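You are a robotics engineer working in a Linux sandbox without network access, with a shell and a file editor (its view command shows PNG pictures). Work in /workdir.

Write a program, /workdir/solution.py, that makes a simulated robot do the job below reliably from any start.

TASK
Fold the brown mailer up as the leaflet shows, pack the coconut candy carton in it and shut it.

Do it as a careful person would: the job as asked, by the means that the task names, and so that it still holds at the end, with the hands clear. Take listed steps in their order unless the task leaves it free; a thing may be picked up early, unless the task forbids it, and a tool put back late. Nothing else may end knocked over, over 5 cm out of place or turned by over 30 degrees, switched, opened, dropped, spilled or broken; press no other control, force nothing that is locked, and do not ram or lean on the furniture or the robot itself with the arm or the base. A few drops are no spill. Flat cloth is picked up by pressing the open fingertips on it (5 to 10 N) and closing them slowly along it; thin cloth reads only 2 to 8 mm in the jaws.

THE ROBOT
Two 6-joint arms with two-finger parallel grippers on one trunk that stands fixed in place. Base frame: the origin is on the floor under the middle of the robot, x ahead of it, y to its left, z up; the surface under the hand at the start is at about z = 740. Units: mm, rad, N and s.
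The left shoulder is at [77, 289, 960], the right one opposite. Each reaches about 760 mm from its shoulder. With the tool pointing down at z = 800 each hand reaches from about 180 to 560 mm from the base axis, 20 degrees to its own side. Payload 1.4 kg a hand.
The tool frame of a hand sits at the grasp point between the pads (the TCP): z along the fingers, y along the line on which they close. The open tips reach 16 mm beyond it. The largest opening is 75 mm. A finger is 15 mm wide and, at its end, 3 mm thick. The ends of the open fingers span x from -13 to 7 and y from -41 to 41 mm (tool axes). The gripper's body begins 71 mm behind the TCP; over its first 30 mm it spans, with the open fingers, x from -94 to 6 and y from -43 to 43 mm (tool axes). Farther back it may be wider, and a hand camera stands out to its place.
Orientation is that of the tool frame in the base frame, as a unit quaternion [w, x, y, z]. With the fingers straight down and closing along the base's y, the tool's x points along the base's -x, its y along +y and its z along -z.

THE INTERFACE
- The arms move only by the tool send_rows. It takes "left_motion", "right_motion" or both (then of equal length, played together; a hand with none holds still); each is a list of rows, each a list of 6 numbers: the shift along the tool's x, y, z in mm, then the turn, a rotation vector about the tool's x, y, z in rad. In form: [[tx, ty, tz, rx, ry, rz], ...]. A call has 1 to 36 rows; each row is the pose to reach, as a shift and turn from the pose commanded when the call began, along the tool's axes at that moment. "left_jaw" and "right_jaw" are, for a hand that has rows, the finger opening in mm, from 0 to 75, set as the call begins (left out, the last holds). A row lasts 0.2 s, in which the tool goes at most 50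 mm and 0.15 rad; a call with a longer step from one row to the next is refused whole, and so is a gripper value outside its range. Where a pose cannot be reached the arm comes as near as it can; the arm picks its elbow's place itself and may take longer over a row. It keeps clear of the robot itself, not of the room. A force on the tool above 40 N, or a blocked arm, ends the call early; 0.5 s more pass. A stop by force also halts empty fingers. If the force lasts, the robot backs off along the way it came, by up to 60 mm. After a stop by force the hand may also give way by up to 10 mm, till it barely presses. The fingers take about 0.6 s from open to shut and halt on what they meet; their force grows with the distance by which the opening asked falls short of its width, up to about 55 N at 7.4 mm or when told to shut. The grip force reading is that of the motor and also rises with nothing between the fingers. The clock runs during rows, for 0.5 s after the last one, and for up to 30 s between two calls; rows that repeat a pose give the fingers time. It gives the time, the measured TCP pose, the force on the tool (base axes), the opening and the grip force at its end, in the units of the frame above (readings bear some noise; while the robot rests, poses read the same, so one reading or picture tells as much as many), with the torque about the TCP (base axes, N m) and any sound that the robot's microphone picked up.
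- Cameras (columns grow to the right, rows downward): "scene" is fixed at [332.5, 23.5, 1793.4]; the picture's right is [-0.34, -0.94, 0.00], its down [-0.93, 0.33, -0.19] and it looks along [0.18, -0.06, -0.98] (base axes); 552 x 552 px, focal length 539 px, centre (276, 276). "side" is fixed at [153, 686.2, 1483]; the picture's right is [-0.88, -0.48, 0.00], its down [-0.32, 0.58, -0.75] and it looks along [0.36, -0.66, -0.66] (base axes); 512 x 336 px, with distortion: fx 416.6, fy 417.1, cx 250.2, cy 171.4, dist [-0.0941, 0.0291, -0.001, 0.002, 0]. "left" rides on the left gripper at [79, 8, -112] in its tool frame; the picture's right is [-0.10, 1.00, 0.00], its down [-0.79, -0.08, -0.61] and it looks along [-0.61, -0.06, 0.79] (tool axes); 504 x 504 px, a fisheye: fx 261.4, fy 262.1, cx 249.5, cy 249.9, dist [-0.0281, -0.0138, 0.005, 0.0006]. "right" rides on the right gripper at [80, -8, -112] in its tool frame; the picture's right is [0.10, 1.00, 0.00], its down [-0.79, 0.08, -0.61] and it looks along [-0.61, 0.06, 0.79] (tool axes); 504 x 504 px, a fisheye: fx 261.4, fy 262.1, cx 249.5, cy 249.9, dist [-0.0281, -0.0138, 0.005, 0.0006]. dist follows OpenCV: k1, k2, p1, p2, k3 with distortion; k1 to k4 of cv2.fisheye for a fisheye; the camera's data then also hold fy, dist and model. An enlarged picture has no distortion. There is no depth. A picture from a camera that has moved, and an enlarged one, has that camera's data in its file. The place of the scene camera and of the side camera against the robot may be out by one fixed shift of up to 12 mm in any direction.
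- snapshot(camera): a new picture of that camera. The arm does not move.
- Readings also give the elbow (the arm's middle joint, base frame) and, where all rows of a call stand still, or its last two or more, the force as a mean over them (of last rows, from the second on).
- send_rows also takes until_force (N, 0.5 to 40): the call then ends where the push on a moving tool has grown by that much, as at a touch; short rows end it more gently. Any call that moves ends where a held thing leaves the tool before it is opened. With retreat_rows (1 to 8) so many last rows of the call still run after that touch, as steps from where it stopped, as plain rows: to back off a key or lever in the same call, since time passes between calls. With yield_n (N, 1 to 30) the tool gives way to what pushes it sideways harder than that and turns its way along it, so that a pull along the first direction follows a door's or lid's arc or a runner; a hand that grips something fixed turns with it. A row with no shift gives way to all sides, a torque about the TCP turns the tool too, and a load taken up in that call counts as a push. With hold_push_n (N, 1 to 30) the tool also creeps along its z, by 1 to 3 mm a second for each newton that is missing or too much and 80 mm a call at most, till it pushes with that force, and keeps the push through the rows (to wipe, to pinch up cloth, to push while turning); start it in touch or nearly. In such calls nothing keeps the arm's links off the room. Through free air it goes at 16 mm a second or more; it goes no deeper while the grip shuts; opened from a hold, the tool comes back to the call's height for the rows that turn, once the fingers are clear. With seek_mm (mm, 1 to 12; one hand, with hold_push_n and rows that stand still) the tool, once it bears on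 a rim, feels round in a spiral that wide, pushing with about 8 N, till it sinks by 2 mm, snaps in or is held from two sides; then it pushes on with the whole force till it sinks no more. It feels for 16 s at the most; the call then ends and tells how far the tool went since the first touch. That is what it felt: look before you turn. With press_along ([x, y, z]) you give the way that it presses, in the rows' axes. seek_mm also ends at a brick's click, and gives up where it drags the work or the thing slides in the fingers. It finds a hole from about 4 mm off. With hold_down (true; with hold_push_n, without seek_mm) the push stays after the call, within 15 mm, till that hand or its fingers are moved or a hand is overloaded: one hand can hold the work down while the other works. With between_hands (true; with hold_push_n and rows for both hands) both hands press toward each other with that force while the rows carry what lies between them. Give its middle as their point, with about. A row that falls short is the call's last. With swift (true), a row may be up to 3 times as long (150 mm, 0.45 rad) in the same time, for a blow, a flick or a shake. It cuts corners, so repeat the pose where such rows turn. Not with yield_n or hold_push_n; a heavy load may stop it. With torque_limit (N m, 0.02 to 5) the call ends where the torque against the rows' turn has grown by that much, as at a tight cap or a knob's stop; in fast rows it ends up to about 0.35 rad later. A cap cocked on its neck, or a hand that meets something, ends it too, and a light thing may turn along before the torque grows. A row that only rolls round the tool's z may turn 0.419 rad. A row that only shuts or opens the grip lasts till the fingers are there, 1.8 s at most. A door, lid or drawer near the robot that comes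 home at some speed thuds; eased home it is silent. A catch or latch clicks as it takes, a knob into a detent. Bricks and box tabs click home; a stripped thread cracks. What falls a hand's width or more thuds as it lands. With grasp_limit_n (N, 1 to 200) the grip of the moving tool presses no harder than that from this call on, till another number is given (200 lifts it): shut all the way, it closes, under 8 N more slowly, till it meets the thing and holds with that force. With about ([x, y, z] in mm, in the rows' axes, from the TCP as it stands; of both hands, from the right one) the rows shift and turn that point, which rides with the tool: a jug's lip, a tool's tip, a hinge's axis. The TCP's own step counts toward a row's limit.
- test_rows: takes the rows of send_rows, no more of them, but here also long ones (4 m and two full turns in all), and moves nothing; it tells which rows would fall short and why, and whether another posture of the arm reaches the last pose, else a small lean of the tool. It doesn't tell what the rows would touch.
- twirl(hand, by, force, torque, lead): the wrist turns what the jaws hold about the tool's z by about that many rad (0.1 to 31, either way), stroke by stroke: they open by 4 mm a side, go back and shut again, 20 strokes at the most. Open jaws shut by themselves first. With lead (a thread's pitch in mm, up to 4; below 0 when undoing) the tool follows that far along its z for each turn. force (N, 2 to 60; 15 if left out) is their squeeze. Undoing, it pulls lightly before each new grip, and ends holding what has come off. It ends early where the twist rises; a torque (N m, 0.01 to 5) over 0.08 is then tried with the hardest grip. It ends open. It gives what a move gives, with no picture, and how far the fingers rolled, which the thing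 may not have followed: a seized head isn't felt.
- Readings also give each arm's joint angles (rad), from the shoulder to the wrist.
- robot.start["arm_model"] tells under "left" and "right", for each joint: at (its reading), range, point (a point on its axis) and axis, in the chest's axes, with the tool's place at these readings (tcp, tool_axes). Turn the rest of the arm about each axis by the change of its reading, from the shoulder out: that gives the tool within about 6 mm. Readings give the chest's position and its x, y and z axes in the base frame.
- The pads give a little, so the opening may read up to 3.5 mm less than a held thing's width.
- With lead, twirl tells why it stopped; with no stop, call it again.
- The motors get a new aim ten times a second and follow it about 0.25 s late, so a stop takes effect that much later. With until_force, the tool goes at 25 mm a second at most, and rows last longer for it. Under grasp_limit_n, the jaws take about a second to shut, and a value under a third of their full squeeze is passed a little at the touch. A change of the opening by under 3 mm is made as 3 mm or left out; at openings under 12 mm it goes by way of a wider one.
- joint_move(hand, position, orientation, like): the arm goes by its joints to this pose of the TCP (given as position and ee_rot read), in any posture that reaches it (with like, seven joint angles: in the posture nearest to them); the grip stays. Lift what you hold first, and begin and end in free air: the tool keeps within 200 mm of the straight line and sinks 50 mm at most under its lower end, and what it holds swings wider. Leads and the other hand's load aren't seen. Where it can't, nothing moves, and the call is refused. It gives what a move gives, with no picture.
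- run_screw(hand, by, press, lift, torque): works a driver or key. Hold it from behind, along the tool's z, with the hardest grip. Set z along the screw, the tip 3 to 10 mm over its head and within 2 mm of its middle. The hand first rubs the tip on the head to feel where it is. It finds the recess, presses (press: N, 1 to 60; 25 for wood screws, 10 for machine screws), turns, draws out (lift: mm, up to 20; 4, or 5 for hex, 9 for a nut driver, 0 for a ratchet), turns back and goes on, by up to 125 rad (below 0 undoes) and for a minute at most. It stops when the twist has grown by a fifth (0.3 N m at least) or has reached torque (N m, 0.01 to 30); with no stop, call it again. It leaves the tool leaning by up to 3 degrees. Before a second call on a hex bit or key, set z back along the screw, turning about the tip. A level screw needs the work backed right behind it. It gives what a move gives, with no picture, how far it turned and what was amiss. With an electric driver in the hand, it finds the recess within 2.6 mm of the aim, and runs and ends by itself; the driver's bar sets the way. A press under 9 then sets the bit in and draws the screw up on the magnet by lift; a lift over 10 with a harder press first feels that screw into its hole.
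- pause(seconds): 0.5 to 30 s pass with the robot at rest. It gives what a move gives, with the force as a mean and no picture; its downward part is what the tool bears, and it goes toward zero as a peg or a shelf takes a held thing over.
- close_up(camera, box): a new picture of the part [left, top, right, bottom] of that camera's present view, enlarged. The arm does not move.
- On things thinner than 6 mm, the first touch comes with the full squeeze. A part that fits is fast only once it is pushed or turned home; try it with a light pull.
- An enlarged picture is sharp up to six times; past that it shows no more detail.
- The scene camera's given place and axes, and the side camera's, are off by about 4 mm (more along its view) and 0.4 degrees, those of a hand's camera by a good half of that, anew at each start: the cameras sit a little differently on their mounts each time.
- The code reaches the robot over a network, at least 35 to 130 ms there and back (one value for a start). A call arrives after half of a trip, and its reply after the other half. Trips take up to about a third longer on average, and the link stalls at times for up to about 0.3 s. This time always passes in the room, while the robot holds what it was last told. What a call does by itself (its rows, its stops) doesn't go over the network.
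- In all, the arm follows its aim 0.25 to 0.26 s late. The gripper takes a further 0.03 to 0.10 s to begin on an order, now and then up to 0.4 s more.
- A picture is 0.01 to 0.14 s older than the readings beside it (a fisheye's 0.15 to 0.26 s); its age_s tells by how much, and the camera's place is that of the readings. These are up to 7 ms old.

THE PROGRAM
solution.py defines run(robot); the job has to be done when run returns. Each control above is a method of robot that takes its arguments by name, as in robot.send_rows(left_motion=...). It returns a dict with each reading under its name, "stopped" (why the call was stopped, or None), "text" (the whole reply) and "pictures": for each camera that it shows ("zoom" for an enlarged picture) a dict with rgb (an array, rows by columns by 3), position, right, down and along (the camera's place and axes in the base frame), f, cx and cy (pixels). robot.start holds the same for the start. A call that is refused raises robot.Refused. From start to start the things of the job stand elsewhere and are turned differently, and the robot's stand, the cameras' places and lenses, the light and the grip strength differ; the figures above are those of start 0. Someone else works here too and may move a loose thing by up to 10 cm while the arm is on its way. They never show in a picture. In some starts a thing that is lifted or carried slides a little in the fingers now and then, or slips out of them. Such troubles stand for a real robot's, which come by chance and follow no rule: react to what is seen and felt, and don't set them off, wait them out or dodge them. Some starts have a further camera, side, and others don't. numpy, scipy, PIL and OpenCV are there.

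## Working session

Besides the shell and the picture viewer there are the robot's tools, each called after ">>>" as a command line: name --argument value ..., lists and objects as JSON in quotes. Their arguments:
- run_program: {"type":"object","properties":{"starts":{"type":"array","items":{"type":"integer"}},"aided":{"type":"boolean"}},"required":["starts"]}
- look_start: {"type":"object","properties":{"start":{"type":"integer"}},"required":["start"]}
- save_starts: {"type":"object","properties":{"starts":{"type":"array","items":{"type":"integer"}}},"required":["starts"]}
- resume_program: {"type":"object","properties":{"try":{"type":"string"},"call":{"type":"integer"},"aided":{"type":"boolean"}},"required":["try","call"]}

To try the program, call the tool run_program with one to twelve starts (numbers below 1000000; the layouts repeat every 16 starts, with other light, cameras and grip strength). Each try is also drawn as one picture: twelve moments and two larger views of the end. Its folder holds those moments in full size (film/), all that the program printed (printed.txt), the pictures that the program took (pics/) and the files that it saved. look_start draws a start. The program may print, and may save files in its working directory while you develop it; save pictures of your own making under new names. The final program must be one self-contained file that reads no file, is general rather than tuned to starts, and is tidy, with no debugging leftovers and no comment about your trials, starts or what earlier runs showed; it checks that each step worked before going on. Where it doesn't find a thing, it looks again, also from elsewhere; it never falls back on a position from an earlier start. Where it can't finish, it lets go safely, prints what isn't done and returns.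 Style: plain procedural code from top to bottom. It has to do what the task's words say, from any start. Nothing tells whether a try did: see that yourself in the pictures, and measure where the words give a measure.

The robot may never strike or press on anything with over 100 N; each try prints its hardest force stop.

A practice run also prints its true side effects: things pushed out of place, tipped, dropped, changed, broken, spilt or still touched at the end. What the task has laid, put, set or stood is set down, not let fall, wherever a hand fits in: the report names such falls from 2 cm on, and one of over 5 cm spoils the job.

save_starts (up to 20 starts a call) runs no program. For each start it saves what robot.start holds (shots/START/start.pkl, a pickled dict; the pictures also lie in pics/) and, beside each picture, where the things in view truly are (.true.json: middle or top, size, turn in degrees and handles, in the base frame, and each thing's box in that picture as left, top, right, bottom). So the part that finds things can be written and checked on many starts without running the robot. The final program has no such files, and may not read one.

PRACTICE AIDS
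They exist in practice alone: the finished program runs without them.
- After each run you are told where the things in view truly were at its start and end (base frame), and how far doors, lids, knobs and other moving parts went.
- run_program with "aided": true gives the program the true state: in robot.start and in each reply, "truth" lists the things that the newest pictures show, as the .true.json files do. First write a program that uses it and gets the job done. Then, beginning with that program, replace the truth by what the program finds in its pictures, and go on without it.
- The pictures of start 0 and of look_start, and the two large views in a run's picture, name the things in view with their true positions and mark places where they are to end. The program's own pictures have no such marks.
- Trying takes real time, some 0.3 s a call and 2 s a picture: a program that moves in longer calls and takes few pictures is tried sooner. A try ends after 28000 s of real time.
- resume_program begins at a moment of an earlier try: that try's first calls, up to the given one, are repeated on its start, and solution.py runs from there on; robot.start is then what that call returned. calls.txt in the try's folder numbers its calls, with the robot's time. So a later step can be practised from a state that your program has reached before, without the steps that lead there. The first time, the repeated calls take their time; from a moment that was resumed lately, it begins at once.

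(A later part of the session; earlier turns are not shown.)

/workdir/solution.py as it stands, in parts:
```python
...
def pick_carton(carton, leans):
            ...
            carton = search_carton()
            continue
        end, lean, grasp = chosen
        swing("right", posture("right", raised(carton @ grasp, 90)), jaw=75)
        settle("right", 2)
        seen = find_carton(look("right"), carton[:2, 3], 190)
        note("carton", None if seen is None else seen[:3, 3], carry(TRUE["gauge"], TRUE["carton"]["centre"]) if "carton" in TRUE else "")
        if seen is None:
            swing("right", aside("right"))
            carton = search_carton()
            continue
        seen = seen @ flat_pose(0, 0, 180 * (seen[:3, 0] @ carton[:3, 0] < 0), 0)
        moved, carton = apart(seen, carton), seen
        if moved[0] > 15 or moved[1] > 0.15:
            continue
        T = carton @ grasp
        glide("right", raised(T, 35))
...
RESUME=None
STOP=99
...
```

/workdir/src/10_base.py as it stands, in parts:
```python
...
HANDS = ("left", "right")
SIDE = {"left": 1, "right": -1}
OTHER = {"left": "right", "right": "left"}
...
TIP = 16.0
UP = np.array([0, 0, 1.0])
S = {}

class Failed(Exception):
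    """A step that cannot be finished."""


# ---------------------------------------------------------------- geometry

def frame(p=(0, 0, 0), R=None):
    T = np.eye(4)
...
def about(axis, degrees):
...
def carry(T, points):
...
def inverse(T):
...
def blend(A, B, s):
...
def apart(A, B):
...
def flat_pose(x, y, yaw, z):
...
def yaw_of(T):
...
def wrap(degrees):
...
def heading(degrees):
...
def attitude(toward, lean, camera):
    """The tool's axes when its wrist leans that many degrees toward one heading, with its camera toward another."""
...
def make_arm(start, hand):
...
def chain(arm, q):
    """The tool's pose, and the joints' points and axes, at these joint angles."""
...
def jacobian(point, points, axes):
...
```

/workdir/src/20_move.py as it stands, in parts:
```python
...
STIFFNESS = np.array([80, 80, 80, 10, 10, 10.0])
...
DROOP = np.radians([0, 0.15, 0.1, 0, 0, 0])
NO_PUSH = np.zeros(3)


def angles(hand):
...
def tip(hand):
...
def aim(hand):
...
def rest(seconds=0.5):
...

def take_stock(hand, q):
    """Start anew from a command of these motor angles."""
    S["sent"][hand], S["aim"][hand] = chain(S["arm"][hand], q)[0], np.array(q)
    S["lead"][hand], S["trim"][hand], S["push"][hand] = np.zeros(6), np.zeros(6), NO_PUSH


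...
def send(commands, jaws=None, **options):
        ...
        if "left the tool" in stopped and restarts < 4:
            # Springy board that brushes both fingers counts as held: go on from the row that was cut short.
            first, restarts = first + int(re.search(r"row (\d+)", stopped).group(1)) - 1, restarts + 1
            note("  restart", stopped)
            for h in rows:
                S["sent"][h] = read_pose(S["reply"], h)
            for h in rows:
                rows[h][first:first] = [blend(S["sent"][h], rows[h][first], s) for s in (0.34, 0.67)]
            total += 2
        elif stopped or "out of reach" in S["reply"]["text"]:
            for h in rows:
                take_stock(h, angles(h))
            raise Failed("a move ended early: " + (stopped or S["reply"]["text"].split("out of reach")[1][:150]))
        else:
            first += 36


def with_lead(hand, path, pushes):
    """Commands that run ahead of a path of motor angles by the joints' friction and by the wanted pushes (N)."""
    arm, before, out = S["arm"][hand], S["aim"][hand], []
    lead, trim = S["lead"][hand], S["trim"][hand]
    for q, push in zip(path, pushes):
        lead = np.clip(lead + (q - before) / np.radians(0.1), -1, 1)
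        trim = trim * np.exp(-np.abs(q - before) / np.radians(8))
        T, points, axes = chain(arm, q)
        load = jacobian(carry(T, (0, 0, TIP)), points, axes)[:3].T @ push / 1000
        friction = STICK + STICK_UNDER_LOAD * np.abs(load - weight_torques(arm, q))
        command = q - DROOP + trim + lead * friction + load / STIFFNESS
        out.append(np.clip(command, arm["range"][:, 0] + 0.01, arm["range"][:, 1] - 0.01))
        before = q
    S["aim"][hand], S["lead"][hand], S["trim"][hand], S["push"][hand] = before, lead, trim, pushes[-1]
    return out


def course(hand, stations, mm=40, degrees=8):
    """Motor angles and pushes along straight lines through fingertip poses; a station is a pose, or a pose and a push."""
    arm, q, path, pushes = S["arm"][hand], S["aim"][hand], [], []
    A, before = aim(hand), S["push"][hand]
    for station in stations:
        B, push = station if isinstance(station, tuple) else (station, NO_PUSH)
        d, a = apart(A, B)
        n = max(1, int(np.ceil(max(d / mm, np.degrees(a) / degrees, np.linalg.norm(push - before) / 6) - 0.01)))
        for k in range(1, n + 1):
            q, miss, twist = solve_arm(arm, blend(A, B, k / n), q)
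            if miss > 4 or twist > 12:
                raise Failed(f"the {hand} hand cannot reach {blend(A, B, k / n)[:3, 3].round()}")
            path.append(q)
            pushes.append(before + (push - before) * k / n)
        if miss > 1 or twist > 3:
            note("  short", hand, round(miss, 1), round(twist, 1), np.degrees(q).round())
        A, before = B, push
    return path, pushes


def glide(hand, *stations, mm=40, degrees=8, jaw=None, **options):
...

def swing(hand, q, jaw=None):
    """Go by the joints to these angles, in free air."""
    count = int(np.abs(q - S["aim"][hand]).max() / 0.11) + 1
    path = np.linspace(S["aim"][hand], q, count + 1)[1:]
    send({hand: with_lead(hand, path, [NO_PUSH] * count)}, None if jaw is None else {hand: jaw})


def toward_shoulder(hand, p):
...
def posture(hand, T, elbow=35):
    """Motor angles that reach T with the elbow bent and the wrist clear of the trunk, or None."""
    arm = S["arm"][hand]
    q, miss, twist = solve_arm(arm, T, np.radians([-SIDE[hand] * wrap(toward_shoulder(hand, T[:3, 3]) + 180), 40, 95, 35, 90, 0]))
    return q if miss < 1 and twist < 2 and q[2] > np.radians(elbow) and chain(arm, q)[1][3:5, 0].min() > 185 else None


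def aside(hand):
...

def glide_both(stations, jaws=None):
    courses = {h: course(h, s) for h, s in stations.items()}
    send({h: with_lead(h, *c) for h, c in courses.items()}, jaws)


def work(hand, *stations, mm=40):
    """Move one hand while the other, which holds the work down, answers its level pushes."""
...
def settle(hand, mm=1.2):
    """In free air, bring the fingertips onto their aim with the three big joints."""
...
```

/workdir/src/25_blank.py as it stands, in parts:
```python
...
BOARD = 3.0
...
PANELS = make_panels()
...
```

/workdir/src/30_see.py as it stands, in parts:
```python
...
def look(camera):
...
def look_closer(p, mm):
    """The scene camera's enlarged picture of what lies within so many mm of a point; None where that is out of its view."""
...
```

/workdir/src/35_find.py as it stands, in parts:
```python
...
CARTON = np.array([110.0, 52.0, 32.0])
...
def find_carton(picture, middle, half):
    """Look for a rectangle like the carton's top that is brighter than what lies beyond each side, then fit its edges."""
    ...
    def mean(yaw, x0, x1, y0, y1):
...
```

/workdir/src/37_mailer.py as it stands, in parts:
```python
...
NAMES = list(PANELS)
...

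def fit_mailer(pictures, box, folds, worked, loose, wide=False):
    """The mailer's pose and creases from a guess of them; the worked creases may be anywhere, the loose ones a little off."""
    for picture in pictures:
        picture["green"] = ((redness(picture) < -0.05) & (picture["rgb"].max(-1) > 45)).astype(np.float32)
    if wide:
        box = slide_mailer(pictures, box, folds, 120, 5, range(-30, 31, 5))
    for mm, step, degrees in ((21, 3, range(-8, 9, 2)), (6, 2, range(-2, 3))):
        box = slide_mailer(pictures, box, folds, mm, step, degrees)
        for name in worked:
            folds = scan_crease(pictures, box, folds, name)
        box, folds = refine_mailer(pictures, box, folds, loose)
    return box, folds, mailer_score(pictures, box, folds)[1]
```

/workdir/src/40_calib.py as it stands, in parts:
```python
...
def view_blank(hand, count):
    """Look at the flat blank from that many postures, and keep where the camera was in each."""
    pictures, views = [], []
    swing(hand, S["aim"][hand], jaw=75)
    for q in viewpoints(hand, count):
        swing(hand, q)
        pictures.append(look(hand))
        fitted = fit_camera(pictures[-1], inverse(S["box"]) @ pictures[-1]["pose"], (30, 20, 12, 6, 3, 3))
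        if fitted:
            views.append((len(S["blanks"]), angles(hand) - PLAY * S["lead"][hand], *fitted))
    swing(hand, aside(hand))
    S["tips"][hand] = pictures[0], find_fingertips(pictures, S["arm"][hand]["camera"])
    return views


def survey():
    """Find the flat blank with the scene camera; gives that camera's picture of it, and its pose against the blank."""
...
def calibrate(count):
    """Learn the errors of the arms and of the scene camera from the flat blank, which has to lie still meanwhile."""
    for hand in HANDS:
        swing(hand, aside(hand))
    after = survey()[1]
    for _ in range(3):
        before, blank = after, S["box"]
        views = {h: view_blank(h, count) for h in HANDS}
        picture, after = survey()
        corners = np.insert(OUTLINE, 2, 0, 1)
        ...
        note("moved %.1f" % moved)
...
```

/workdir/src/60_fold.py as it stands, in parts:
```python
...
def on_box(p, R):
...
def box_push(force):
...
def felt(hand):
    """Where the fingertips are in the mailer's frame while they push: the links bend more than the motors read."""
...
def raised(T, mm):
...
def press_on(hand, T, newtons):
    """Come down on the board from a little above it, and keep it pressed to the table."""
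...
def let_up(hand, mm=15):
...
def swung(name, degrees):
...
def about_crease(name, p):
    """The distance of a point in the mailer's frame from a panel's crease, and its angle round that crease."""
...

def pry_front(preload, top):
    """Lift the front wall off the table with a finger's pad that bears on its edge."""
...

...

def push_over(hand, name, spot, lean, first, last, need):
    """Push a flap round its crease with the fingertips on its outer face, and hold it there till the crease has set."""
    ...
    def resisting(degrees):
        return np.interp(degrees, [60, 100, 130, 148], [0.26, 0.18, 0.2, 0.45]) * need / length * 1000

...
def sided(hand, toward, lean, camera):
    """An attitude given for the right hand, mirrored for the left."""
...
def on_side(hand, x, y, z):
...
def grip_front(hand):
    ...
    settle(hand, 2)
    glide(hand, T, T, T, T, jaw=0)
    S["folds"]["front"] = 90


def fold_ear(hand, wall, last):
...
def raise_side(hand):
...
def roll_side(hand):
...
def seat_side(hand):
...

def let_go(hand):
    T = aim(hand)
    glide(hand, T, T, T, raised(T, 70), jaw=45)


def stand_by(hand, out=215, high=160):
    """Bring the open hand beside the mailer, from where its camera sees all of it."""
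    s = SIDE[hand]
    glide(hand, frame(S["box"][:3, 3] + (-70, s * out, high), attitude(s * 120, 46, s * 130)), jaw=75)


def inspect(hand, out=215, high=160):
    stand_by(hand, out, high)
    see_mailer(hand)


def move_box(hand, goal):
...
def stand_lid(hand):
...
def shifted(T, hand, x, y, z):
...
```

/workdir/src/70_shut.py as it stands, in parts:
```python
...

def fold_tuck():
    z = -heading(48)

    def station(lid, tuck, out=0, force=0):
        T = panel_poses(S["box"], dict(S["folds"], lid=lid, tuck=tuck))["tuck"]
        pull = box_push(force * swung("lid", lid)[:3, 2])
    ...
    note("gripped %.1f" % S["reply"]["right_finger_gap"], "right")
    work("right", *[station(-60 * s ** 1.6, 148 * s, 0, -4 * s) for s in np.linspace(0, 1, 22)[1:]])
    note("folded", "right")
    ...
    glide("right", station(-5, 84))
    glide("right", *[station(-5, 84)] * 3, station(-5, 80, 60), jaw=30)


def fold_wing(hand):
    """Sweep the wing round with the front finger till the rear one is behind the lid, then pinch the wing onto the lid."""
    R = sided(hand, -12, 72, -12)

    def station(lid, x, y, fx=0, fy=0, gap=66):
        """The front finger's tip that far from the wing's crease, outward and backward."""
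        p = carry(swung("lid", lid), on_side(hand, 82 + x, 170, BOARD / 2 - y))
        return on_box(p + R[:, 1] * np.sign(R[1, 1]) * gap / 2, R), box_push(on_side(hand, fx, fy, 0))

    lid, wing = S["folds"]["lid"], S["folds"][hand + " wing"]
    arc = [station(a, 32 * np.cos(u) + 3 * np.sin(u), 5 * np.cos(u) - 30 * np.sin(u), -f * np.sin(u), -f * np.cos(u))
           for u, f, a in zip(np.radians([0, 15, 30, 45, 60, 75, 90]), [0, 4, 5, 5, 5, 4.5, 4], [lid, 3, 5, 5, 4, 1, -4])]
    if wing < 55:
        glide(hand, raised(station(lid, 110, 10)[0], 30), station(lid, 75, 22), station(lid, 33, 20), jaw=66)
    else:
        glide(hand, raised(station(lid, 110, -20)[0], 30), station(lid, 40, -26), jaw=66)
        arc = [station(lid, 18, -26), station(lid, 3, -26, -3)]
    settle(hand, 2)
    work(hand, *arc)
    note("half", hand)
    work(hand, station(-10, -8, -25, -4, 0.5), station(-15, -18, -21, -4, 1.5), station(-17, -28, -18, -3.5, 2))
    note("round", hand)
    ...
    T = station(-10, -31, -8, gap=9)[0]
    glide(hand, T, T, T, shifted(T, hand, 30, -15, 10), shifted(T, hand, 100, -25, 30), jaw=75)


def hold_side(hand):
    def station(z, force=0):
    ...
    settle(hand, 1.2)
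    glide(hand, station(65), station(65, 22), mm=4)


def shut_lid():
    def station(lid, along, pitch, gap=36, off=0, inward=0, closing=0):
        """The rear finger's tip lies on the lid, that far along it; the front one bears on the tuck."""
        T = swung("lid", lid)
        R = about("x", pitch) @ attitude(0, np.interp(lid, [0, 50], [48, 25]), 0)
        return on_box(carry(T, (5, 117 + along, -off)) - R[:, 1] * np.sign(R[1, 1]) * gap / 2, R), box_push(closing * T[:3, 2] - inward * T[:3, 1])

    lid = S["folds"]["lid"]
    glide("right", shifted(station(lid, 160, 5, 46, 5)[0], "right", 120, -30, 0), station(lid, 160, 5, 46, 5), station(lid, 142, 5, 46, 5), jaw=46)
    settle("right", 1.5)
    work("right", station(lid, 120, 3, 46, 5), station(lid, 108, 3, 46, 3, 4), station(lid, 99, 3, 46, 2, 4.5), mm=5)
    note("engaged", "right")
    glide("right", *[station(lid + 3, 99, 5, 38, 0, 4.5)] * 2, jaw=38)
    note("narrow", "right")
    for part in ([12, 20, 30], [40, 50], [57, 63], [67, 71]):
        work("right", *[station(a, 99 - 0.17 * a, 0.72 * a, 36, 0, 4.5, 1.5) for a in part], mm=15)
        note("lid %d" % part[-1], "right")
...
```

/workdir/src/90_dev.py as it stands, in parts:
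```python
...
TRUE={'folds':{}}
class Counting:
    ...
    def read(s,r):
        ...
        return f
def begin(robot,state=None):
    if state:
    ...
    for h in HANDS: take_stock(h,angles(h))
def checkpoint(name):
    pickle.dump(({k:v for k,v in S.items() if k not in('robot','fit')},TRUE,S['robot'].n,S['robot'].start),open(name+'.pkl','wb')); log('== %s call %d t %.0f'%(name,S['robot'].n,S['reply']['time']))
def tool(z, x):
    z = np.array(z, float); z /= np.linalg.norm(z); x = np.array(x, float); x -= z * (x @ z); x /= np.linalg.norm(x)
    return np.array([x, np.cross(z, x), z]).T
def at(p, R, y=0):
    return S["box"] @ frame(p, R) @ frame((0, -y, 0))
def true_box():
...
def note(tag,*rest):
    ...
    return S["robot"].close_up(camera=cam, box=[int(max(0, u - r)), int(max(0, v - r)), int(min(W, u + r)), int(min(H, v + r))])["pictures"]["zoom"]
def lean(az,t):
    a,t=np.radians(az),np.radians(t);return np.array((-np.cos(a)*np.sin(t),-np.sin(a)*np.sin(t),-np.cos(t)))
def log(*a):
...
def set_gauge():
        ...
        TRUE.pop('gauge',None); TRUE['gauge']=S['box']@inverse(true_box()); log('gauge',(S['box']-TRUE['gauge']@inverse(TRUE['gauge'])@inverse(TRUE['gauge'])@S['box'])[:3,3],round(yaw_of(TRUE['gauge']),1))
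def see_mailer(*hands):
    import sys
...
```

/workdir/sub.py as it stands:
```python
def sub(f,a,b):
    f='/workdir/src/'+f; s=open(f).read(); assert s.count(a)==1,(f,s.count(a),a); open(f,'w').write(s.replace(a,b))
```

```bash
cd /workdir && cp -r src src_051 && python - <<'EOF'
from sub import sub
# base
sub('10_base.py','''class Failed(Exception):
    """A step that cannot be finished."""
''','''class Failed(Exception):
    """A step that did not work."""


class Stopped(Failed):
    """A step that was cut short, with the hands still at the work."""
''')
# move
sub('20_move.py','NO_PUSH = np.zeros(3)\n','LONGEST_LEAD = 108\nNO_PUSH = np.zeros(3)\n')
sub('20_move.py','''    take_stock(hand, q)


def send''','''    take_stock(hand, q)
    S["adrift"].discard(hand)


def send''')
sub('20_move.py','''            total += 2
''','''            total += 2
            S["adrift"] |= set(rows)
''')
sub('20_move.py','''            raise Failed("a move ended early: " + (stopped or S["reply"]["text"].split("out of reach")[1][:150]))''',
'''            note(S["reply"]["text"].split("out of reach")[-1][:150] if not stopped else "")
            raise Stopped("a move ended early: " + (stopped or "out of reach"))''')
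sub('20_move.py','''        load = jacobian(carry(T, (0, 0, TIP)), points, axes)[:3].T @ push / 1000
''','''        J = jacobian(carry(T, (0, 0, TIP)), points, axes)[:3]
        load = J.T @ push / 1000
        load /= max(1, np.linalg.norm(J @ (load / STIFFNESS)) / LONGEST_LEAD)
''')
sub('20_move.py','raise Failed(f"the {hand} hand cannot reach','raise Stopped(f"the {hand} hand cannot reach')
sub('20_move.py','''def swing(hand, q, jaw=None):
    """Go by the joints to these angles, in free air."""
    count = int(np.abs(q - S["aim"][hand]).max() / 0.11) + 1
    path = np.linspace(S["aim"][hand], q, count + 1)[1:]
    send({hand: with_lead(hand, path, [NO_PUSH] * count)}, None if jaw is None else {hand: jaw})
''','''def swing(jaw=None, **goals):
    """Go by the joints to these angles, given for one hand or both, in free air."""
    if any(q is None for q in goals.values()):
        raise Stopped("a hand cannot reach its place")
    count = int(max(np.abs(q - S["aim"][h]).max() for h, q in goals.items()) / 0.11) + 1
    send({h: with_lead(h, np.linspace(S["aim"][h], q, count + 1)[1:], [NO_PUSH] * count) for h, q in goals.items()},
         None if jaw is None else dict.fromkeys(goals, jaw))
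''')
sub('20_move.py','''    """Motor angles that reach T with the elbow bent and the wrist clear of the trunk, or None."""''','''    """Motor angles that reach T with the elbow bent, and with the wrist and the camera clear of the trunk, or None."""''')
sub('20_move.py','''    return q if miss < 1 and twist < 2 and q[2] > np.radians(elbow) and chain(arm, q)[1][3:5, 0].min() > 185 else None
''','''    parts = np.vstack([chain(arm, q)[1][3:5], (T @ arm["camera"])[:3, 3]])
    clear = np.all((parts[:, 0] > 200) | (np.abs(parts[:, 1]) > 250))
    return q if miss < 1 and twist < 2 and q[2] > np.radians(elbow) and clear else None
''')
sub('20_move.py','''def glide_both(''','''def step_aside(*hands):
    swing(75, **{h: aside(h) for h in hands})


def glide_both(''')
import re
for f in ('40_calib.py','50_carton.py'):
    s=open('src/'+f).read()
    s=s.replace('swing(hand, aside(hand))','step_aside(hand)').replace('swing("right", aside("right"))','step_aside("right")')
    s=s.replace('''    swing(hand, S["aim"][hand], jaw=75)\n''','').replace('swing(hand, q)','swing(**{hand: q})')
    s=s.replace('''    for hand in HANDS:
        step_aside(hand)
    after''','''    step_aside(*HANDS)
    after''')
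    open('src/'+f,'w').write(s)
sub('37_mailer.py','''def fit_mailer(''','''def fit_mailer(''')
open('src/37_mailer.py','a').write('''

def see_mailer(hand, *worked):
    """Find the mailer anew with that hand's camera and the scene camera; the named creases have just been worked on."""
    unseen = S["locked"] | {f"{OTHER[hand]} {wall} ear" for wall in ("front", "back")}
    worked = [*worked] + ["lid" if "back" in S["locked"] else "back"] * (S["folds"]["back"] > 45)
    loose = [n for n in NAMES if n in worked or (n not in unseen and (abs(S["folds"][n]) > 4 or n in ("front", "back", "lid")))]
    for wide in (False, True, True):
        pictures = [p for p in (look(hand), look_closer(carry(S["box"], (0, 50, 30)), 290)) if p]
        box, folds, fit = fit_mailer(pictures, S["box"], S["folds"], loose if wide else list(dict.fromkeys(worked)), loose, wide)
        record(hand, pictures, worked, loose, box, folds, fit)
        if fit > 0.21:
            S["box"], S["folds"] = box, folds
            return
    raise Stopped("the mailer was not seen")
''')
EOF
cat > src/50_carton.py <<'EOF'


# ---------------------------------------------------------------- the carton

CARTON_WEIGHT = 1.5 * UP


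def search_carton():
    """Find the carton anywhere on the table: with the scene camera, else with the hands' cameras from high up."""
    step_aside(*HANDS)
    carton = find_carton(look("scene"), (480, -80), 430)
    for hand, x, y in (("right", 380, -330), ("right", 400, -120), ("right", 520, -150), ("left", 500, 120), ("left", 380, 250)):
        if carton is not None:
            break
        swing(**{hand: posture(hand, easy_pose(hand, np.array([x, y, S["table"] + 270]), 30, 0))})
        carton = find_carton(look(hand), (480, -80), 430)
        step_aside(hand)
    if carton is None:
        raise Failed("the carton was not found")
    return carton


def grasp_of(carton, leans):
    """A grip across the carton that the right hand can reach: its pose against the carton, and that of the first touch."""
    for skew in (0, 12, -12):
        for lean in leans:
            for end in sorted((0, 180), key=lambda e: abs(wrap(yaw_of(carton) + e + 160))):
                held, first = (flat_pose(0, 0, end, 15) @ frame(R=attitude(a, lean, a)) for a in (0, skew))
                if all(posture("right", raised(carton @ first, z)) is not None for z in (0, 90)):
                    return held, first
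    return None


def drag_carton(carton):
    """Draw a carton that lies too far off toward the right shoulder, with the fingertips pressed on its top."""
    way = heading(toward_shoulder("right", carton[:3, 3]))
    p = carry(carton, (25 * np.sign(way @ carton[:3, 0]), 0, CARTON[2]))
    for elbow, hand, lean in [(e, h, a) for e in (55, 45, 35) for h in HANDS[::-1] for a in (35, 45, 55, 62)]:
        if all(posture(hand, easy_pose(hand, p + z * UP, lean, 90), elbow) is not None for z in (0, 35)):
            swing(75, **{hand: posture(hand, easy_pose(hand, p + 60 * way + 110 * UP, lean, 90), 20)})
            seen = find_carton(look(hand), carton[:2, 3], 190)
            note("drag", elbow, hand, lean, carton[:3, 3], None if seen is None else seen[:3, 3])
            if seen is not None and apart(seen, carton)[0] < 20:
                p += seen[:3, 3] - carton[:3, 3]
                T, end = easy_pose(hand, p, lean, 90), easy_pose(hand, p + 100 * way, lean, 90)
                glide(hand, raised(T, 35), jaw=0)
                press_on(hand, T, 6.5)
                note("pressed", tip(hand)[:3, 3] - p, S["reply"][hand + "_wrist_force"])
                glide(hand, (T, 3 * way - 6.5 * UP), (end, 3 * way - 6.5 * UP), end, raised(end, 130), mm=8)
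            return
    raise Failed("the carton lies out of reach")


def holds_carton():
    return CARTON[1] - 6 < S["reply"]["right_finger_gap"] < CARTON[1] + 7


def grip_carton(T):
    """Come down round the carton and grip it gently; tells whether it is in the fingers."""
    glide("right", raised(T, 35))
    settle("right", 1.5)
    glide("right", T, mm=12)
    settle("right", 2)
    glide("right", *[T] * 6, jaw=0, grasp_limit_n=10)
    note("gripped %.1f" % S["reply"]["right_finger_gap"], "right")
    return holds_carton()


def release_carton(jaw=75):
    T = aim("right")
    glide("right", T, T, T, jaw=jaw, grasp_limit_n=200)
    glide("right", raised(T, 90), mm=20)
    S["way back"] = []


def pick_carton(leans):
    """Grip the carton, looking for it anew unless it is where it was last seen. Gives the fingertips' pose against it."""
    for _ in range(10):
        carton = search_carton() if S["carton"] is None else S["carton"]
        S["carton"] = None
        if in_mailer(carton):
            return None
        grasp = grasp_of(carton, leans)
        if grasp is None:
            drag_carton(carton)
            continue
        swing(75, right=posture("right", raised(carton @ grasp[1], 90)))
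        settle("right", 2)
        seen = find_carton(look("right"), carton[:2, 3], 190)
        note("carton", None if seen is None else seen[:3, 3], carry(TRUE["gauge"], TRUE["carton"]["centre"]) if "carton" in TRUE else "")
        if seen is None:
            continue
        seen = seen @ flat_pose(0, 0, 180 * (seen[:3, 0] @ carton[:3, 0] < 0), 0)
        if apart(seen, carton)[0] > 15 or apart(seen, carton)[1] > 0.15:
            S["carton"] = seen
        elif grip_carton(seen @ grasp[1]):
            S["way back"] = [aim("right")]
            return grasp[0]
        else:
            release_carton()
    raise Failed("the carton could not be picked up")


def carry_carton(*poses):
    """Carry the carton through these fingertip poses."""
    glide("right", *[(T, CARTON_WEIGHT) for T in poses], mm=20, degrees=5)
    S["way back"] += poses
    if not holds_carton():
        S["way back"] = []
        raise Stopped("the carton slipped out of the fingers")


def park_carton():
    """Put the carton down at the right, out of the way of the folding."""
    spot = flat_pose(np.clip(S["edge"] + 110, 350, 445), -430, 0, S["table"])
    grasp = pick_carton((0, 15, 30, 40, 48))
    start, goal = aim("right"), spot @ frame((0, 0, 15), about("z", 180 - yaw_of(grasp)) @ grasp[:3, :3])
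    via = frame((min(start[0, 3], goal[0, 3] + 60), start[1, 3], goal[2, 3]), blend(start, goal, 0.4)[:3, :3])
    carry_carton(raised(start, 18), raised(via, 18), raised(goal, 18))
    glide("right", raised(goal, -2), mm=5)
    release_carton()
    S["carton"] = spot


def in_mailer(carton):
    return "back" in S["locked"] and np.all(np.abs(carry(inverse(S["box"]), carton[:3, 3])[:2]) < (60, 45))


def packing_pose(x, y, level):
    return S["box"] @ frame((x, y, 6), about("x", 7)) @ frame((0, 0, 15), level)


def lay_in(level):
    goal = packing_pose(0, 2, level)
    carry_carton(raised(goal, 10))
    settle("right", 2)
    glide("right", raised(goal, -2), mm=5)
    release_carton(63)
    glide("right", shifted(goal, "right", 100, -30, 110))


def pack_carton():
    """Lay the carton in the middle of the mailer, where the lid's wings and tuck pass it."""
    hold_at(0)
    let_go()
    grasp = pick_carton((33, 20, 42))
    if grasp is not None:
        start, level = aim("right"), about("z", -yaw_of(grasp)) @ grasp[:3, :3]
        wide = shifted(packing_pose(0, 2, level), "right", 250, -30, 0)
        carry_carton(raised(start, 15), frame(start[:3, 3] + (0, 60, 15), blend(start, wide, 0.3)[:3, :3]), raised(wide, 12))
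        inspect("left")
        goal = packing_pose(0, 2, level)
        carry_carton(shifted(goal, "right", 200, -20, 72), shifted(goal, "right", 60, -15, 72), raised(goal, 68))
        settle("right", 2)
        lay_in(level)
    for _ in range(3):
        inspect("right")
        carton = find_carton(look_closer(S["box"][:3, 3], 200), S["box"][:2, 3], 120)
        if carton is None or not in_mailer(carton):
            raise Stopped("the carton is not in the mailer")
        carton, level = inverse(S["box"]) @ carton, attitude(0, 33, 0)
        note("packed", carton[:3, 3], round(yaw_of(carton)))
        if abs(carton[0, 3]) < 13 and carton[1, 3] > -14 and abs(carton[1, 0]) < 0.2:
            return
        T = packing_pose(carton[0, 3], np.clip(carton[1, 3], -16, 8), level)
        glide("right", shifted(T, "right", 100, -30, 110), raised(T, 68), jaw=70)
        if grip_carton(T):
            lay_in(level)
        else:
            release_carton(63)
    raise Failed("the carton would not lie in the middle of the mailer")
EOF
cat > src/55_place.py <<'EOF'


# ---------------------------------------------------------------- laying the blank where both hands can work on it

BLANK_MIDDLE = np.array([0, 70, BOARD])
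SPOTS = np.array([(s * x, y, BOARD) for s in (-1, 1) for x, y in (
    (0, 255), (45, 255), (105, 187), (117, 85), (185, 28), (185, -28), (117, -85), (50, -88))], float)


def easy_pose(hand, p, lean=22, roll=-80):
    """A pose with the fingertips at p and the wrist leaning toward the arm's own shoulder."""
    toward = toward_shoulder(hand, p)
    return frame(p, attitude(toward, lean, toward + SIDE[hand] * roll))


def blank_goal():
    return flat_pose(np.clip(S["edge"] + 85, 410, 450), 0, 0, S["table"])


def slide_blank():
    """One stroke of pressed fingertips that takes the flat blank toward its place: with two hands it also turns."""
    start, end = carry(S["box"], BLANK_MIDDLE), carry(blank_goal(), BLANK_MIDDLE)
    twist = np.clip(wrap(-yaw_of(S["box"])), -45, 45)

    def way(spot, degrees):
        arm = carry(S["box"], spot) - start
        return np.array([start + (end - start) * s + about("z", degrees * s) @ arm for s in np.linspace(0, 1.1, 12)])

    def outermost(hand):
        for w in sorted((way(spot, twist) for spot in SPOTS), key=lambda w: -SIDE[hand] * w[:, 1].mean()):
            if w[:, 0].min() > max(S["edge"] + 12, 270) and all(posture(hand, easy_pose(hand, p)) is not None for p in w[[0, -1]]):
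                return w
        return np.full((12, 3), np.nan)

    ways = {h: outermost(h) for h in HANDS}
    if np.linalg.norm(end - start) > 90 or not (ways["left"] - ways["right"])[:, 1].min() > 220:
        ways = {"left" if start[1] > 0 else "right": way((0, 40, BOARD), 0)}
    poses = {h: [easy_pose(h, p) for p in w] for h, w in ways.items()}
    drags = {h: 3 * (w[-1] - w[0]) / (np.linalg.norm(w[-1] - w[0]) + 1) for h, w in ways.items()}
    swing(0, **{h: posture(h, raised(p[0], 45), 20) for h, p in poses.items()})
    glide_both({h: [raised(p[0], 6)] for h, p in poses.items()})
    glide_both({h: [raised(p[0], 3), p[0], (p[0], -5 * UP)] + [(T, drags[h] - 5 * UP) for T in p + p[-1:] * 2]
                + [p[-1], raised(p[-1], 45)] for h, p in poses.items()})


def place_blank():
    """Lay the blank before the robot, with its lid to the left."""
    for _ in range(12):
        step_aside(*HANDS)
        survey()
        see_mailer("left")
        if abs(wrap(yaw_of(S["box"]))) < 5 and apart(S["box"], blank_goal())[0] < 14:
            return
        slide_blank()
    raise Failed("the blank would not slide into place")


def centre_blank():
    """Draw a blank that is already partly folded back to its place, should it have left it."""
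    R = attitude(-110, 35, 180)
    for _ in range(3):
        if apart(S["box"], blank_goal())[0] < 35:
            return
        start, end = (frame(carry(T, (0, 0, 4)), R) for T in (S["box"], blank_goal()))
        drag = 4 * (end - start)[:3, 3] / apart(start, end)[0] - 6 * UP
        step_aside("left")
        glide("right", raised(start, 120), jaw=0)
        press_on("right", start, 6)
        glide("right", (start, drag), (end, drag), end, raised(end, 120), mm=12)
        S["box"] = frame(blank_goal()[:3, 3], S["box"][:3, :3])
        inspect("right")
EOF
python - <<'EOF'
import sys; sys.path.insert(0,'/workdir')
from sub import sub
s=open('/workdir/src/60_fold.py').read()
a=s.index('def pry_front'); b=s.index('def push_over')
s=s[:a]+'''def pry_front(lean, preload, top):
    """Lift the front wall off the table with a finger's pad that bears on its edge. Tells whether it came along."""
    R, down, spot, out = attitude(-90, lean, 180), -4 * UP, np.array([-25, -116, BOARD / 2]), heading(-90)
    gap = 5.2 / np.sin(np.radians(lean))
    corner = -gap / 2 * np.cos(np.radians(lean)) * out + 1.9 * UP

    def edge(degrees, off=0):
        return on_box(carry(swung("front", degrees), spot + off * out) + corner, R)

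    def lifted(degrees, share=1):
        force = 5.3 * min(1, degrees / 12) * UP - preload * out
        return edge(degrees), share * box_push(swung("front", degrees)[:3, :3] @ force)

    glide("right", raised(edge(0, 25), 50), raised(edge(0, 9), 15), raised(edge(0, 7), 5), jaw=gap)
    settle("right", 1.5)
    work("right", edge(0, 7), (edge(0, 7), down), *[(edge(0), down - box_push(n * out)) for n in (3, preload + 1)], mm=4)
    note("edge %d" % lean, "right")
    work("right", *[lifted(a) for a in np.arange(0, top + 1, 3)])
    for more in (3, 6, 9):
        if about_crease("front", felt("right") - corner)[1] < 19:
            work("right", lifted(top + more))
    rest(2)
    reached = about_crease("front", felt("right") - corner)[1]
    note("pried %.0f %.0f" % about_crease("front", felt("right") - corner), "right")
    work("right", lifted(0.8 * top, 0.7), lifted(0.6 * top, 0.4), edge(0.4 * top), edge(0.4 * top, 14))
    glide("right", raised(edge(0.4 * top, 30), 50))
    return 17.5 < reached < top + 20


'''+s[b:]
open('/workdir/src/60_fold.py','w').write(s)
sub('60_fold.py','''    glide(hand, T, T, T, T, jaw=0)
    S["folds"]["front"] = 90
''','''    glide(hand, T, T, T, T, jaw=0, grasp_limit_n=200)
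    note("grip %.1f" % S["reply"][hand + "_finger_gap"], hand)
    if not 1 < S["reply"][hand + "_finger_gap"] < 5:
        raise Stopped("the front wall is not in the fingers")
    S["holder"], S["folds"]["front"] = hand, 90
''')
sub('60_fold.py','''def let_go(hand):
    T = aim(hand)
    glide(hand, T, T, T, raised(T, 70), jaw=45)
''','''def let_go():
    hand, S["holder"] = S["holder"], None
    if hand:
        T = aim(hand)
        glide(hand, T, T, T, raised(T, 70), jaw=45)
        inspect(hand)
''')
sub('60_fold.py','''def stand_by(hand, out=215, high=160):
    """Bring the open hand beside the mailer, from where its camera sees all of it."""
    s = SIDE[hand]
    glide(hand, frame(S["box"][:3, 3] + (-70, s * out, high), attitude(s * 120, 46, s * 130)), jaw=75)


def inspect(hand, out=215, high=160):
    stand_by(hand, out, high)
    see_mailer(hand)
''','''def inspect(hand, *worked, out=215, high=160):
    """Bring the open hand beside the mailer, from where its camera sees all of it, and look."""
    x, y, z = S["box"][:3, 3]
    T = frame((np.clip(x - 70, 330, 430), y + SIDE[hand] * out, z + high), attitude(SIDE[hand] * 120, 46, SIDE[hand] * 130))
    glide(hand, T, jaw=75)
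    if hand in S["adrift"]:
        jump(hand, S["aim"][hand])
    see_mailer(hand, *worked)
''')
EOF
cat > src/65_walls.py <<'EOF'


# ---------------------------------------------------------------- the walls

def require(worked, what):
    if not worked:
        raise Failed(what)


def loosen_front():
    """Crease the front wall till it stays well off the table: first a little, with a hard push on its edge, then further."""
    inspect("right")
    centre_blank()
    hold, creased = on_box((-25, -5, 4), attitude(105, 38, 190)), False
    glide("left", raised(hold, 130), raised(hold, 36), jaw=0)
    press_on("left", hold, 23)
    see_mailer("right")
    if apart(on_box((-25, -5, 4), np.eye(3)), hold)[0] > 15:
        raise Stopped("the blank has left its place")
    for lean in PRY_LEANS * 4:
        if S["folds"]["front"] >= 18:
            break
        if creased or S["folds"]["front"] > 8:
            pry_front(15, 7, 51)
            creased = False
        else:
            creased = pry_front(lean, 17 if lean < 12 else 16, 21)
        inspect("right", *["front"] * (not creased))
    let_up("left", 130)
    require(S["folds"]["front"] >= 18, "the front wall would not come off the table")


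def seesaw():
    """Pressing the front wall flat lifts the far end of the blank, so that the left fingers get under it."""
    low, steep, front = attitude(90, 60, 180), attitude(-90, 15, 180), S["folds"]["front"]

    def on_front(degrees, above=4):
        return on_box(carry(swung("front", degrees), (-25, -101, above)), steep)

    glide("left", on_box((-25, 330, 120), low), on_box((-25, 310, 70), low), on_box((-25, 310, 22), low), jaw=0)
    glide("right", raised(on_front(front, 20), 30), on_front(front, 20), jaw=0)
    settle("right", 2)
    glide("right", *[on_front(a) for a in np.linspace(front, 0, 4)], (on_front(0), -5 * UP), mm=8)
    note("seesaw", "right")
    glide("left", on_box((-25, 258, 20), low))
    settle("left", 2)
    glide("right", *[on_front(a) for a in np.linspace(0, front, 4)], on_front(front, 30), mm=10)


def fold_back():
    """Lever the back wall over by the lid, then crease it hard with a push on the wall itself."""
    inspect("right", "back")
    centre_blank()
    if S["folds"]["back"] < 45:
        seesaw()
    hold, low = on_box((-25, -30, 4), attitude(-90, 46, 180)), attitude(90, 65, 180)
    glide("right", raised(hold, 45), jaw=0)
    press_on("right", hold, 20)
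    if S["folds"]["back"] < 45:
        push_over("left", "back", (-25, 258), lambda a: np.interp(a, [60, 120], [60, 45]), 6, 122)
        glide("left", on_box((-25, 300, 200), attitude(90, 60, 180)))
    inspect("left", "back", out=300, high=190)
    if S["folds"]["back"] >= 45:
        wall = swung("back", S["folds"]["back"])
        glide("left", on_box(carry(wall, (-25, 200, -70)), low), on_box(carry(wall, (-25, 108, -18)), low), jaw=0)
        settle("left", 2)
        push_over("left", "back", (-25, 108), lambda a: np.interp(a, [80, 148], [65, 25]), S["folds"]["back"] - 8, 148)
        glide("left", on_box((-60, 200, 150), low))
        inspect("left", "back")
    let_up("right", 45)
    glide("right", on_box((-25, -140, 70), attitude(-90, 58, 180)))
    require(S["folds"]["back"] > 76, "the back wall would not stay up")


def fold_front():
    inspect("right", "front")
    centre_blank()
    hold, low, high = on_box((-32, 12, 4), attitude(180, 8, 180)), attitude(-90, 58, 180), attitude(130, 20, 200)
    glide("left", on_box((-130, 140, 185), high), on_box((-130, -12, 185), high), raised(hold, 130), raised(hold, 25), jaw=0)
    press_on("left", hold, 12)
    see_mailer("right")
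    if apart(on_box((-32, 12, 4), np.eye(3)), hold)[0] > 10:
        raise Stopped("the blank has left its place")
    first = S["folds"]["front"] - 12
    glide("right", on_box((-25, -150, 60), low), on_box((-25, -135, 16), low), on_box(carry(swung("front", first), (-25, -107, -3)), low), jaw=0)
    settle("right", 2)
    push_over("right", "front", (-25, -107), lambda a: np.interp(a, [40, 90], [58, 68]), first, 148)
    glide("right", raised(aim("right"), 10), on_box((-25, -150, 90), attitude(-90, 50, 180)))
    let_up("left", 85)
    inspect("right", "front")
    if S["folds"]["front"] < 76:
        raise Stopped("the front wall would not stay up")
    for hand in HANDS:
        S["folds"].update({hand + " front ear": -11, hand + " back ear": -8})


def hold_with(hand, y=0):
    """Take the front wall with that hand, and hold the mailer down before the robot with its lid to the far side."""
    goal = flat_pose(440, y, -90, S["table"])
    if S["holder"] != hand:
        let_go()
        grip_front(hand)
    elif apart(S["box"], goal)[0] < 15 and apart(S["box"], goal)[1] < 0.07:
        return
    move_box(hand, goal)
    settle(hand, 1.5)
    glide(hand, (aim(hand), -10 * UP))
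    inspect(OTHER[hand])


def hold_at(y):
    """Make sure that the mailer stands at its place, that far to the left."""
    goal = flat_pose(440, y, -90, S["table"])
    if apart(S["box"], goal)[0] > 20 or apart(S["box"], goal)[1] > 0.09:
        hold_with(S["holder"] or "right", y)


def fold_ears(hand):
    hold_with(OTHER[hand])
    for wall, last in (("back", 155), ("front", 150)):
        name = f"{hand} {wall} ear"
        for more in (0, 3, 6):
            if S["folds"][name] < 82:
                fold_ear(hand, wall, last + more)
                inspect(hand, name)
        require(S["folds"][name] >= 82, f"the {name} would not stay in")


def stand_side(hand):
    hold_with(OTHER[hand])
    inspect(hand, f"{hand} front ear", f"{hand} back ear", hand + " outer")
    if S["folds"][hand + " outer"] < 35:
        fold_ears(hand)
        raise_side(hand)
        inspect(hand, hand + " outer")
        require(S["folds"][hand + " outer"] >= 35, f"the {hand} side wall would not come up")


def lock_side(hand):
    hold_with(OTHER[hand])
    rolled = {hand + " outer": 89.5, hand + " top": 93.6, hand + " inner": 85.7}
    if S["folds"]["back"] < 83:
        stand_lid(hand)
        inspect(hand)
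    if S["folds"][hand + " outer"] < 80:
        roll_side(hand)
        S["folds"].update(rolled)
        inspect(hand, *rolled)
    require(S["folds"][hand + " outer"] >= 80 and S["folds"][hand + " inner"] > 60, f"the {hand} inner wall would not lock")
    seat_side(hand)
    fixed = dict(rolled, **{hand + " front ear": 89.5, hand + " back ear": 89.5})
    if S["locked"]:
        fixed.update(front=90.5, back=90)
    S["folds"].update(fixed)
    S["locked"] |= set(fixed)
    inspect(hand)
EOF
python - <<'EOF'
import sys; sys.path.insert(0,'/workdir')
from sub import sub
sub('60_fold.py','def push_over(hand, name, spot, lean, first, last, need):','def push_over(hand, name, spot, lean, first, last):')
sub('60_fold.py',' * need / length * 1000',' / length * 1000')
sub('70_shut.py','''def fold_tuck():
    z = -heading(48)
''','''def fold_tuck():
    """Grip the tuck and bend the lid back under it."""
    hold_with("left")
    z = -heading(48)
''')
sub('70_shut.py','''    work("right", *[station(-60 * s ** 1.6, 148 * s, 0, -4 * s) for s in np.linspace(0, 1, 22)[1:]])''',
'''    if S["reply"]["right_finger_gap"] < 1:
        raise Stopped("the tuck is not in the fingers")
    work("right", *[station(-60 * s ** 1.6, tuck + (148 - tuck) * s, 0, -4 * s) for s in np.linspace(0, 1, 22)[1:]])''')
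sub('70_shut.py','''station(-5, 80, 60), jaw=30)
''','''station(-5, 80, 60), jaw=30)
    inspect("right", "tuck")
    require(S["folds"]["tuck"] > 72, "the tuck would not stay folded")
''')
s=open('/workdir/src/70_shut.py').read()
a=s.index('def fold_wing'); b=s.index('    note("half", hand)')
s=s[:a]+'''def fold_wing(hand):
    """Sweep the wing round with the front finger till the rear one is behind the lid, then pinch the wing onto the lid."""
    hold_with(OTHER[hand])

    def station(lid, x, y, fx=0, fy=0, gap=66, slant=12):
        """The front finger's tip that far from the wing's crease, outward and backward."""
        R, p = sided(hand, -slant, 72, -slant), carry(swung("lid", lid), on_side(hand, 82 + x, 168, BOARD / 2 - y))
        return on_box(p + R[:, 1] * np.sign(R[1, 1]) * gap / 2, R), box_push(on_side(hand, fx, fy, 0))

    # The slanted finger first bears on the wing's edge, which folds the wing and leaves the lid where it is.
    lid, wing = S["folds"]["lid"], S["folds"][hand + " wing"]
    sweep = {0: (lid, 37, 15, 0, 0, 66, 45), 12: (3, 37, 4, -3.5, -3, 66, 45), 25: (6, 33, -7, -3.5, -3, 66, 45),
             38: (6, 28, -16, -3.5, -3, 66, 45), 50: (6, 21, -24, -3.5, -3, 66, 42), 70: (4, 12, -30, -4, -2, 66, 27),
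             90: (0, 2, -31, -4.5, -0.5, 66, 12)}
    sweep = [v for angle, v in sweep.items() if angle > min(wing, 80) - 14]
    _, x, y, _, _, _, slant = sweep[0]
    glide(hand, raised(station(lid, x + 80, y, slant=slant)[0], 30), station(lid, x + 45, y + 12, slant=slant),
          station(lid, x + 6, y + 10, slant=slant), jaw=66)
    settle(hand, 2)
    work(hand, *[station(*v) for v in sweep])
'''+s[b:]
s=s.replace('''shifted(T, hand, 100, -25, 30), jaw=75)
''','''shifted(T, hand, 100, -25, 30), jaw=75)
    inspect(hand, hand + " wing")
    require(S["folds"][hand + " wing"] > 87, f"the {hand} wing would not stay folded")
''')
s=s.replace('def shut_lid():','def lower_lid():').replace('station(65, 22)','station(65, 20)')
s+='''

def shut_lid():
    """The left hand holds the mailer by a side wall while the right one lowers the lid and guides the tuck in."""
    hold_at(-35)
    let_go()
    inspect("left")
    hold_side("left")
    inspect("right")
    checkpoint("held")
    lower_lid()
    S["folds"].update(lid=90, tuck=89)
    inspect("right", "lid", "tuck")
    inspect("left", "lid", "tuck")
    require(S["folds"]["lid"] > 85 and S["folds"]["tuck"] > 75, "the lid would not stay shut")
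'''
open('/workdir/src/70_shut.py','w').write(s)
EOF
cat > src/80_run.py <<'EOF'


# ---------------------------------------------------------------- the job

def put_down():
    """Take a carton that is still in the fingers back to where it was picked up."""
    if S["way back"] and holds_carton():
        carry_carton(*S["way back"][::-1])
    S["way back"] = []


def back_out(hand):
    T = aim(hand)
    glide(hand, T, T, T, jaw=min(75, S["reply"][hand + "_finger_gap"] + 25), grasp_limit_n=200)
    T = T @ frame((0, 0, -70))
    glide(hand, T, mm=20)
    glide(hand, raised(T, max(0, S["table"] + 190 - T[2, 3])), mm=20)


def clear_hands():
    """Take both hands off the work, from wherever they are, and park them at the sides."""
    order, S["holder"] = sorted(HANDS, key=lambda h: h == S["holder"]), None
    for action, *args in [(put_down,)] + [(back_out, h) for h in order] + [(step_aside, h) for h in order]:
        try:
            action(*args)
        except (Failed, S["robot"].Refused):
            continue
    for hand in order:
        jump(hand, aside(hand))


def attempt(step, *args):
    """Do a step, and do it again while it fails; after a step that was cut short, begin with free hands and a new look."""
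    reason = None
    for _ in range(4):
        try:
            if isinstance(reason, (Stopped, S["robot"].Refused)):
                clear_hands()
                if S["folds"]["front"] > 8:
                    for hand in HANDS:
                        inspect(hand, out=300, high=190)
            return step(*args)
        except (Failed, S["robot"].Refused) as why:
            reason = why
            note("RETRY", type(why).__name__, why)
    raise Failed(reason)


def job():
    for hand in HANDS:
        jump(hand, aside(hand))
    attempt(calibrate, 6)
    attempt(park_carton)
    attempt(place_blank)
    attempt(calibrate, 10)
    attempt(loosen_front)
    attempt(fold_back)
    attempt(fold_front)
    attempt(fold_ears, "right")
    attempt(fold_ears, "left")
    attempt(stand_side, "left")
    attempt(stand_side, "right")
    attempt(lock_side, "right")
    attempt(lock_side, "left")
    attempt(pack_carton)
    attempt(fold_tuck)
    attempt(fold_wing, "right")
    attempt(fold_wing, "left")
    attempt(shut_lid)


def begin(robot):
    S.update({"robot": robot, "reply": robot.start, "arm": {h: make_arm(robot.start, h) for h in HANDS},
              "sent": {}, "aim": {}, "lead": {}, "trim": {}, "push": {}, "adrift": set(),
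              "table": 740.0, "scene": np.eye(4), "blanks": [], "views": {h: [] for h in HANDS}, "tips": {},
              "folds": dict.fromkeys(PANELS, 0.0), "locked": set(), "holder": None, "carton": None, "way back": []})
    for hand in HANDS:
        take_stock(hand, angles(hand))


def run(robot):
    begin(robot)
    try:
        job()
        step_aside(*HANDS)
        print("done: the mailer is folded, packed and shut")
    except (Failed, robot.Refused) as why:
        print("not done, the mailer is not packed and shut:", why)
        try:
            clear_hands()
        except robot.Refused:
            print("the hands could not be parked")
EOF
python - <<'EOF'
s=open('/workdir/src/90_dev.py').read()
a=s.index('def begin('); b=s.index('def checkpoint')
s=s[:a]+'''PRY_LEANS=(9,15)
_begin,_attempt,_jump,_job=begin,attempt,jump,job
DEV={'k':0}
def begin(robot):
    global PRY_LEANS
    st=None
    for f in sorted(__import__('glob').glob(RESUME)) if RESUME else []:
        d=pickle.load(open(f,'rb'))
        if abs(d[0]['reply']['time']-robot.start['time'])<3 and np.allclose(d[3]['pictures']['scene']['position'],[d[3]['pictures']['scene']['position']]) and np.allclose(d[0]['reply']['left_position']+d[0]['reply']['right_position'],list(robot.start['left_position'])+list(robot.start['right_position']),atol=2): st=d
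    if RESUME:
        d,t,n,s0=st; S.update(d); TRUE.update(t); S['robot']=Counting(robot,n); S['robot'].start=s0; S['reply']=robot.start; return
    _begin(Counting(robot)); S['stage']=0
    if int(robot.start['pictures']['scene']['f']*10)%2: PRY_LEANS=(15,9)
def jump(h,q):
    if not (RESUME and DEV['k']==0): _jump(h,q)
def attempt(step,*args):
    DEV['k']+=1; k=DEV['k']
    if S['stage']>=k: return
    if k>STOP: raise Failed('stopped')
    log('## %d %s %s'%(k,step.__name__,args))
    try: _attempt(step,*args)
    except Failed as e:
        log('FAILED',e,S['robot'].n,TRUE.get('carton'),TRUE['folds']); raise
    if step is calibrate: set_gauge()
    S['stage']=k; checkpoint('s%d'%k)
    if step is shut_lid: log('END',TRUE.get('carton'),TRUE['folds'])
'''+s[b:]
a=s.index('def see_mailer')
s=s[:a]+'''def record(hand,pics,worked,loose,box,folds,fit):
    short=lambda k:k.replace('right ','R').replace('left ','L').replace('front ear','fe').replace('back ear','be')
    d=dict(pics={k:{a:b for a,b in p.items() if a not in('edges','green')} for k,p in zip((hand,'scene'),pics)},box=S['box'],folds=dict(S['folds']),worked=worked,loose=loose,table=S['table'],est=(box,folds,fit))
    if 'box' in TRUE:
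        d.update(true_box=true_box(),true_folds=dict(TRUE['folds']),carton=TRUE.get('carton')); e=inverse(true_box())@box
        t='err %.1f %.1f %.1f '%(e[0,3],e[1,3],yaw_of(e))+' '.join('%s %.0f/%.0f'%(short(n),folds[n],TRUE['folds'].get(n,0)) for n in loose if n in worked or abs(folds[n]-TRUE['folds'].get(n,0))>4)
    else: t='%.0f,%.0f %.0f '%(box[0,3],box[1,3],yaw_of(box))+' '.join('%s %.0f'%(short(n),folds[n]) for n in loose if n in worked or abs(folds[n]-S['folds'][n])>4)
    pickle.dump(d,open('look%03d.pkl'%S['robot'].n,'wb')); note('look%d %.2f [%s]'%(S['robot'].n,fit,t),hand)
'''
s=s.replace("def tool(z, x):","def _tool(z, x):").replace("def lean(az,t):","def _lean(az,t):").replace("def at(p, R, y=0):","def _at(p, R, y=0):")
open('/workdir/src/90_dev.py','w').write(s)
EOF
./mk.sh; grep -n "swing(" src/*.py | cut -c1-140
```

```text
src/20_move.py:135:def swing(jaw=None, **goals):
src/20_move.py:163:    swing(75, **{h: aside(h) for h in hands})
src/40_calib.py:72:        swing(**{hand: q})
src/50_carton.py:15:        swing(**{hand: posture(hand, easy_pose(hand, np.array([x, y, S["table"] + 270]), 30, 0))})
src/50_carton.py:40:            swing(75, **{hand: posture(hand, easy_pose(hand, p + 60 * way + 110 * UP, lean, 90), 20)})
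src/50_carton.py:87:        swing(75, right=posture("right", raised(carton @ grasp[1], 90)))
src/55_place.py:40:    swing(0, **{h: posture(h, raised(p[0], 45), 20) for h, p in poses.items()})
```

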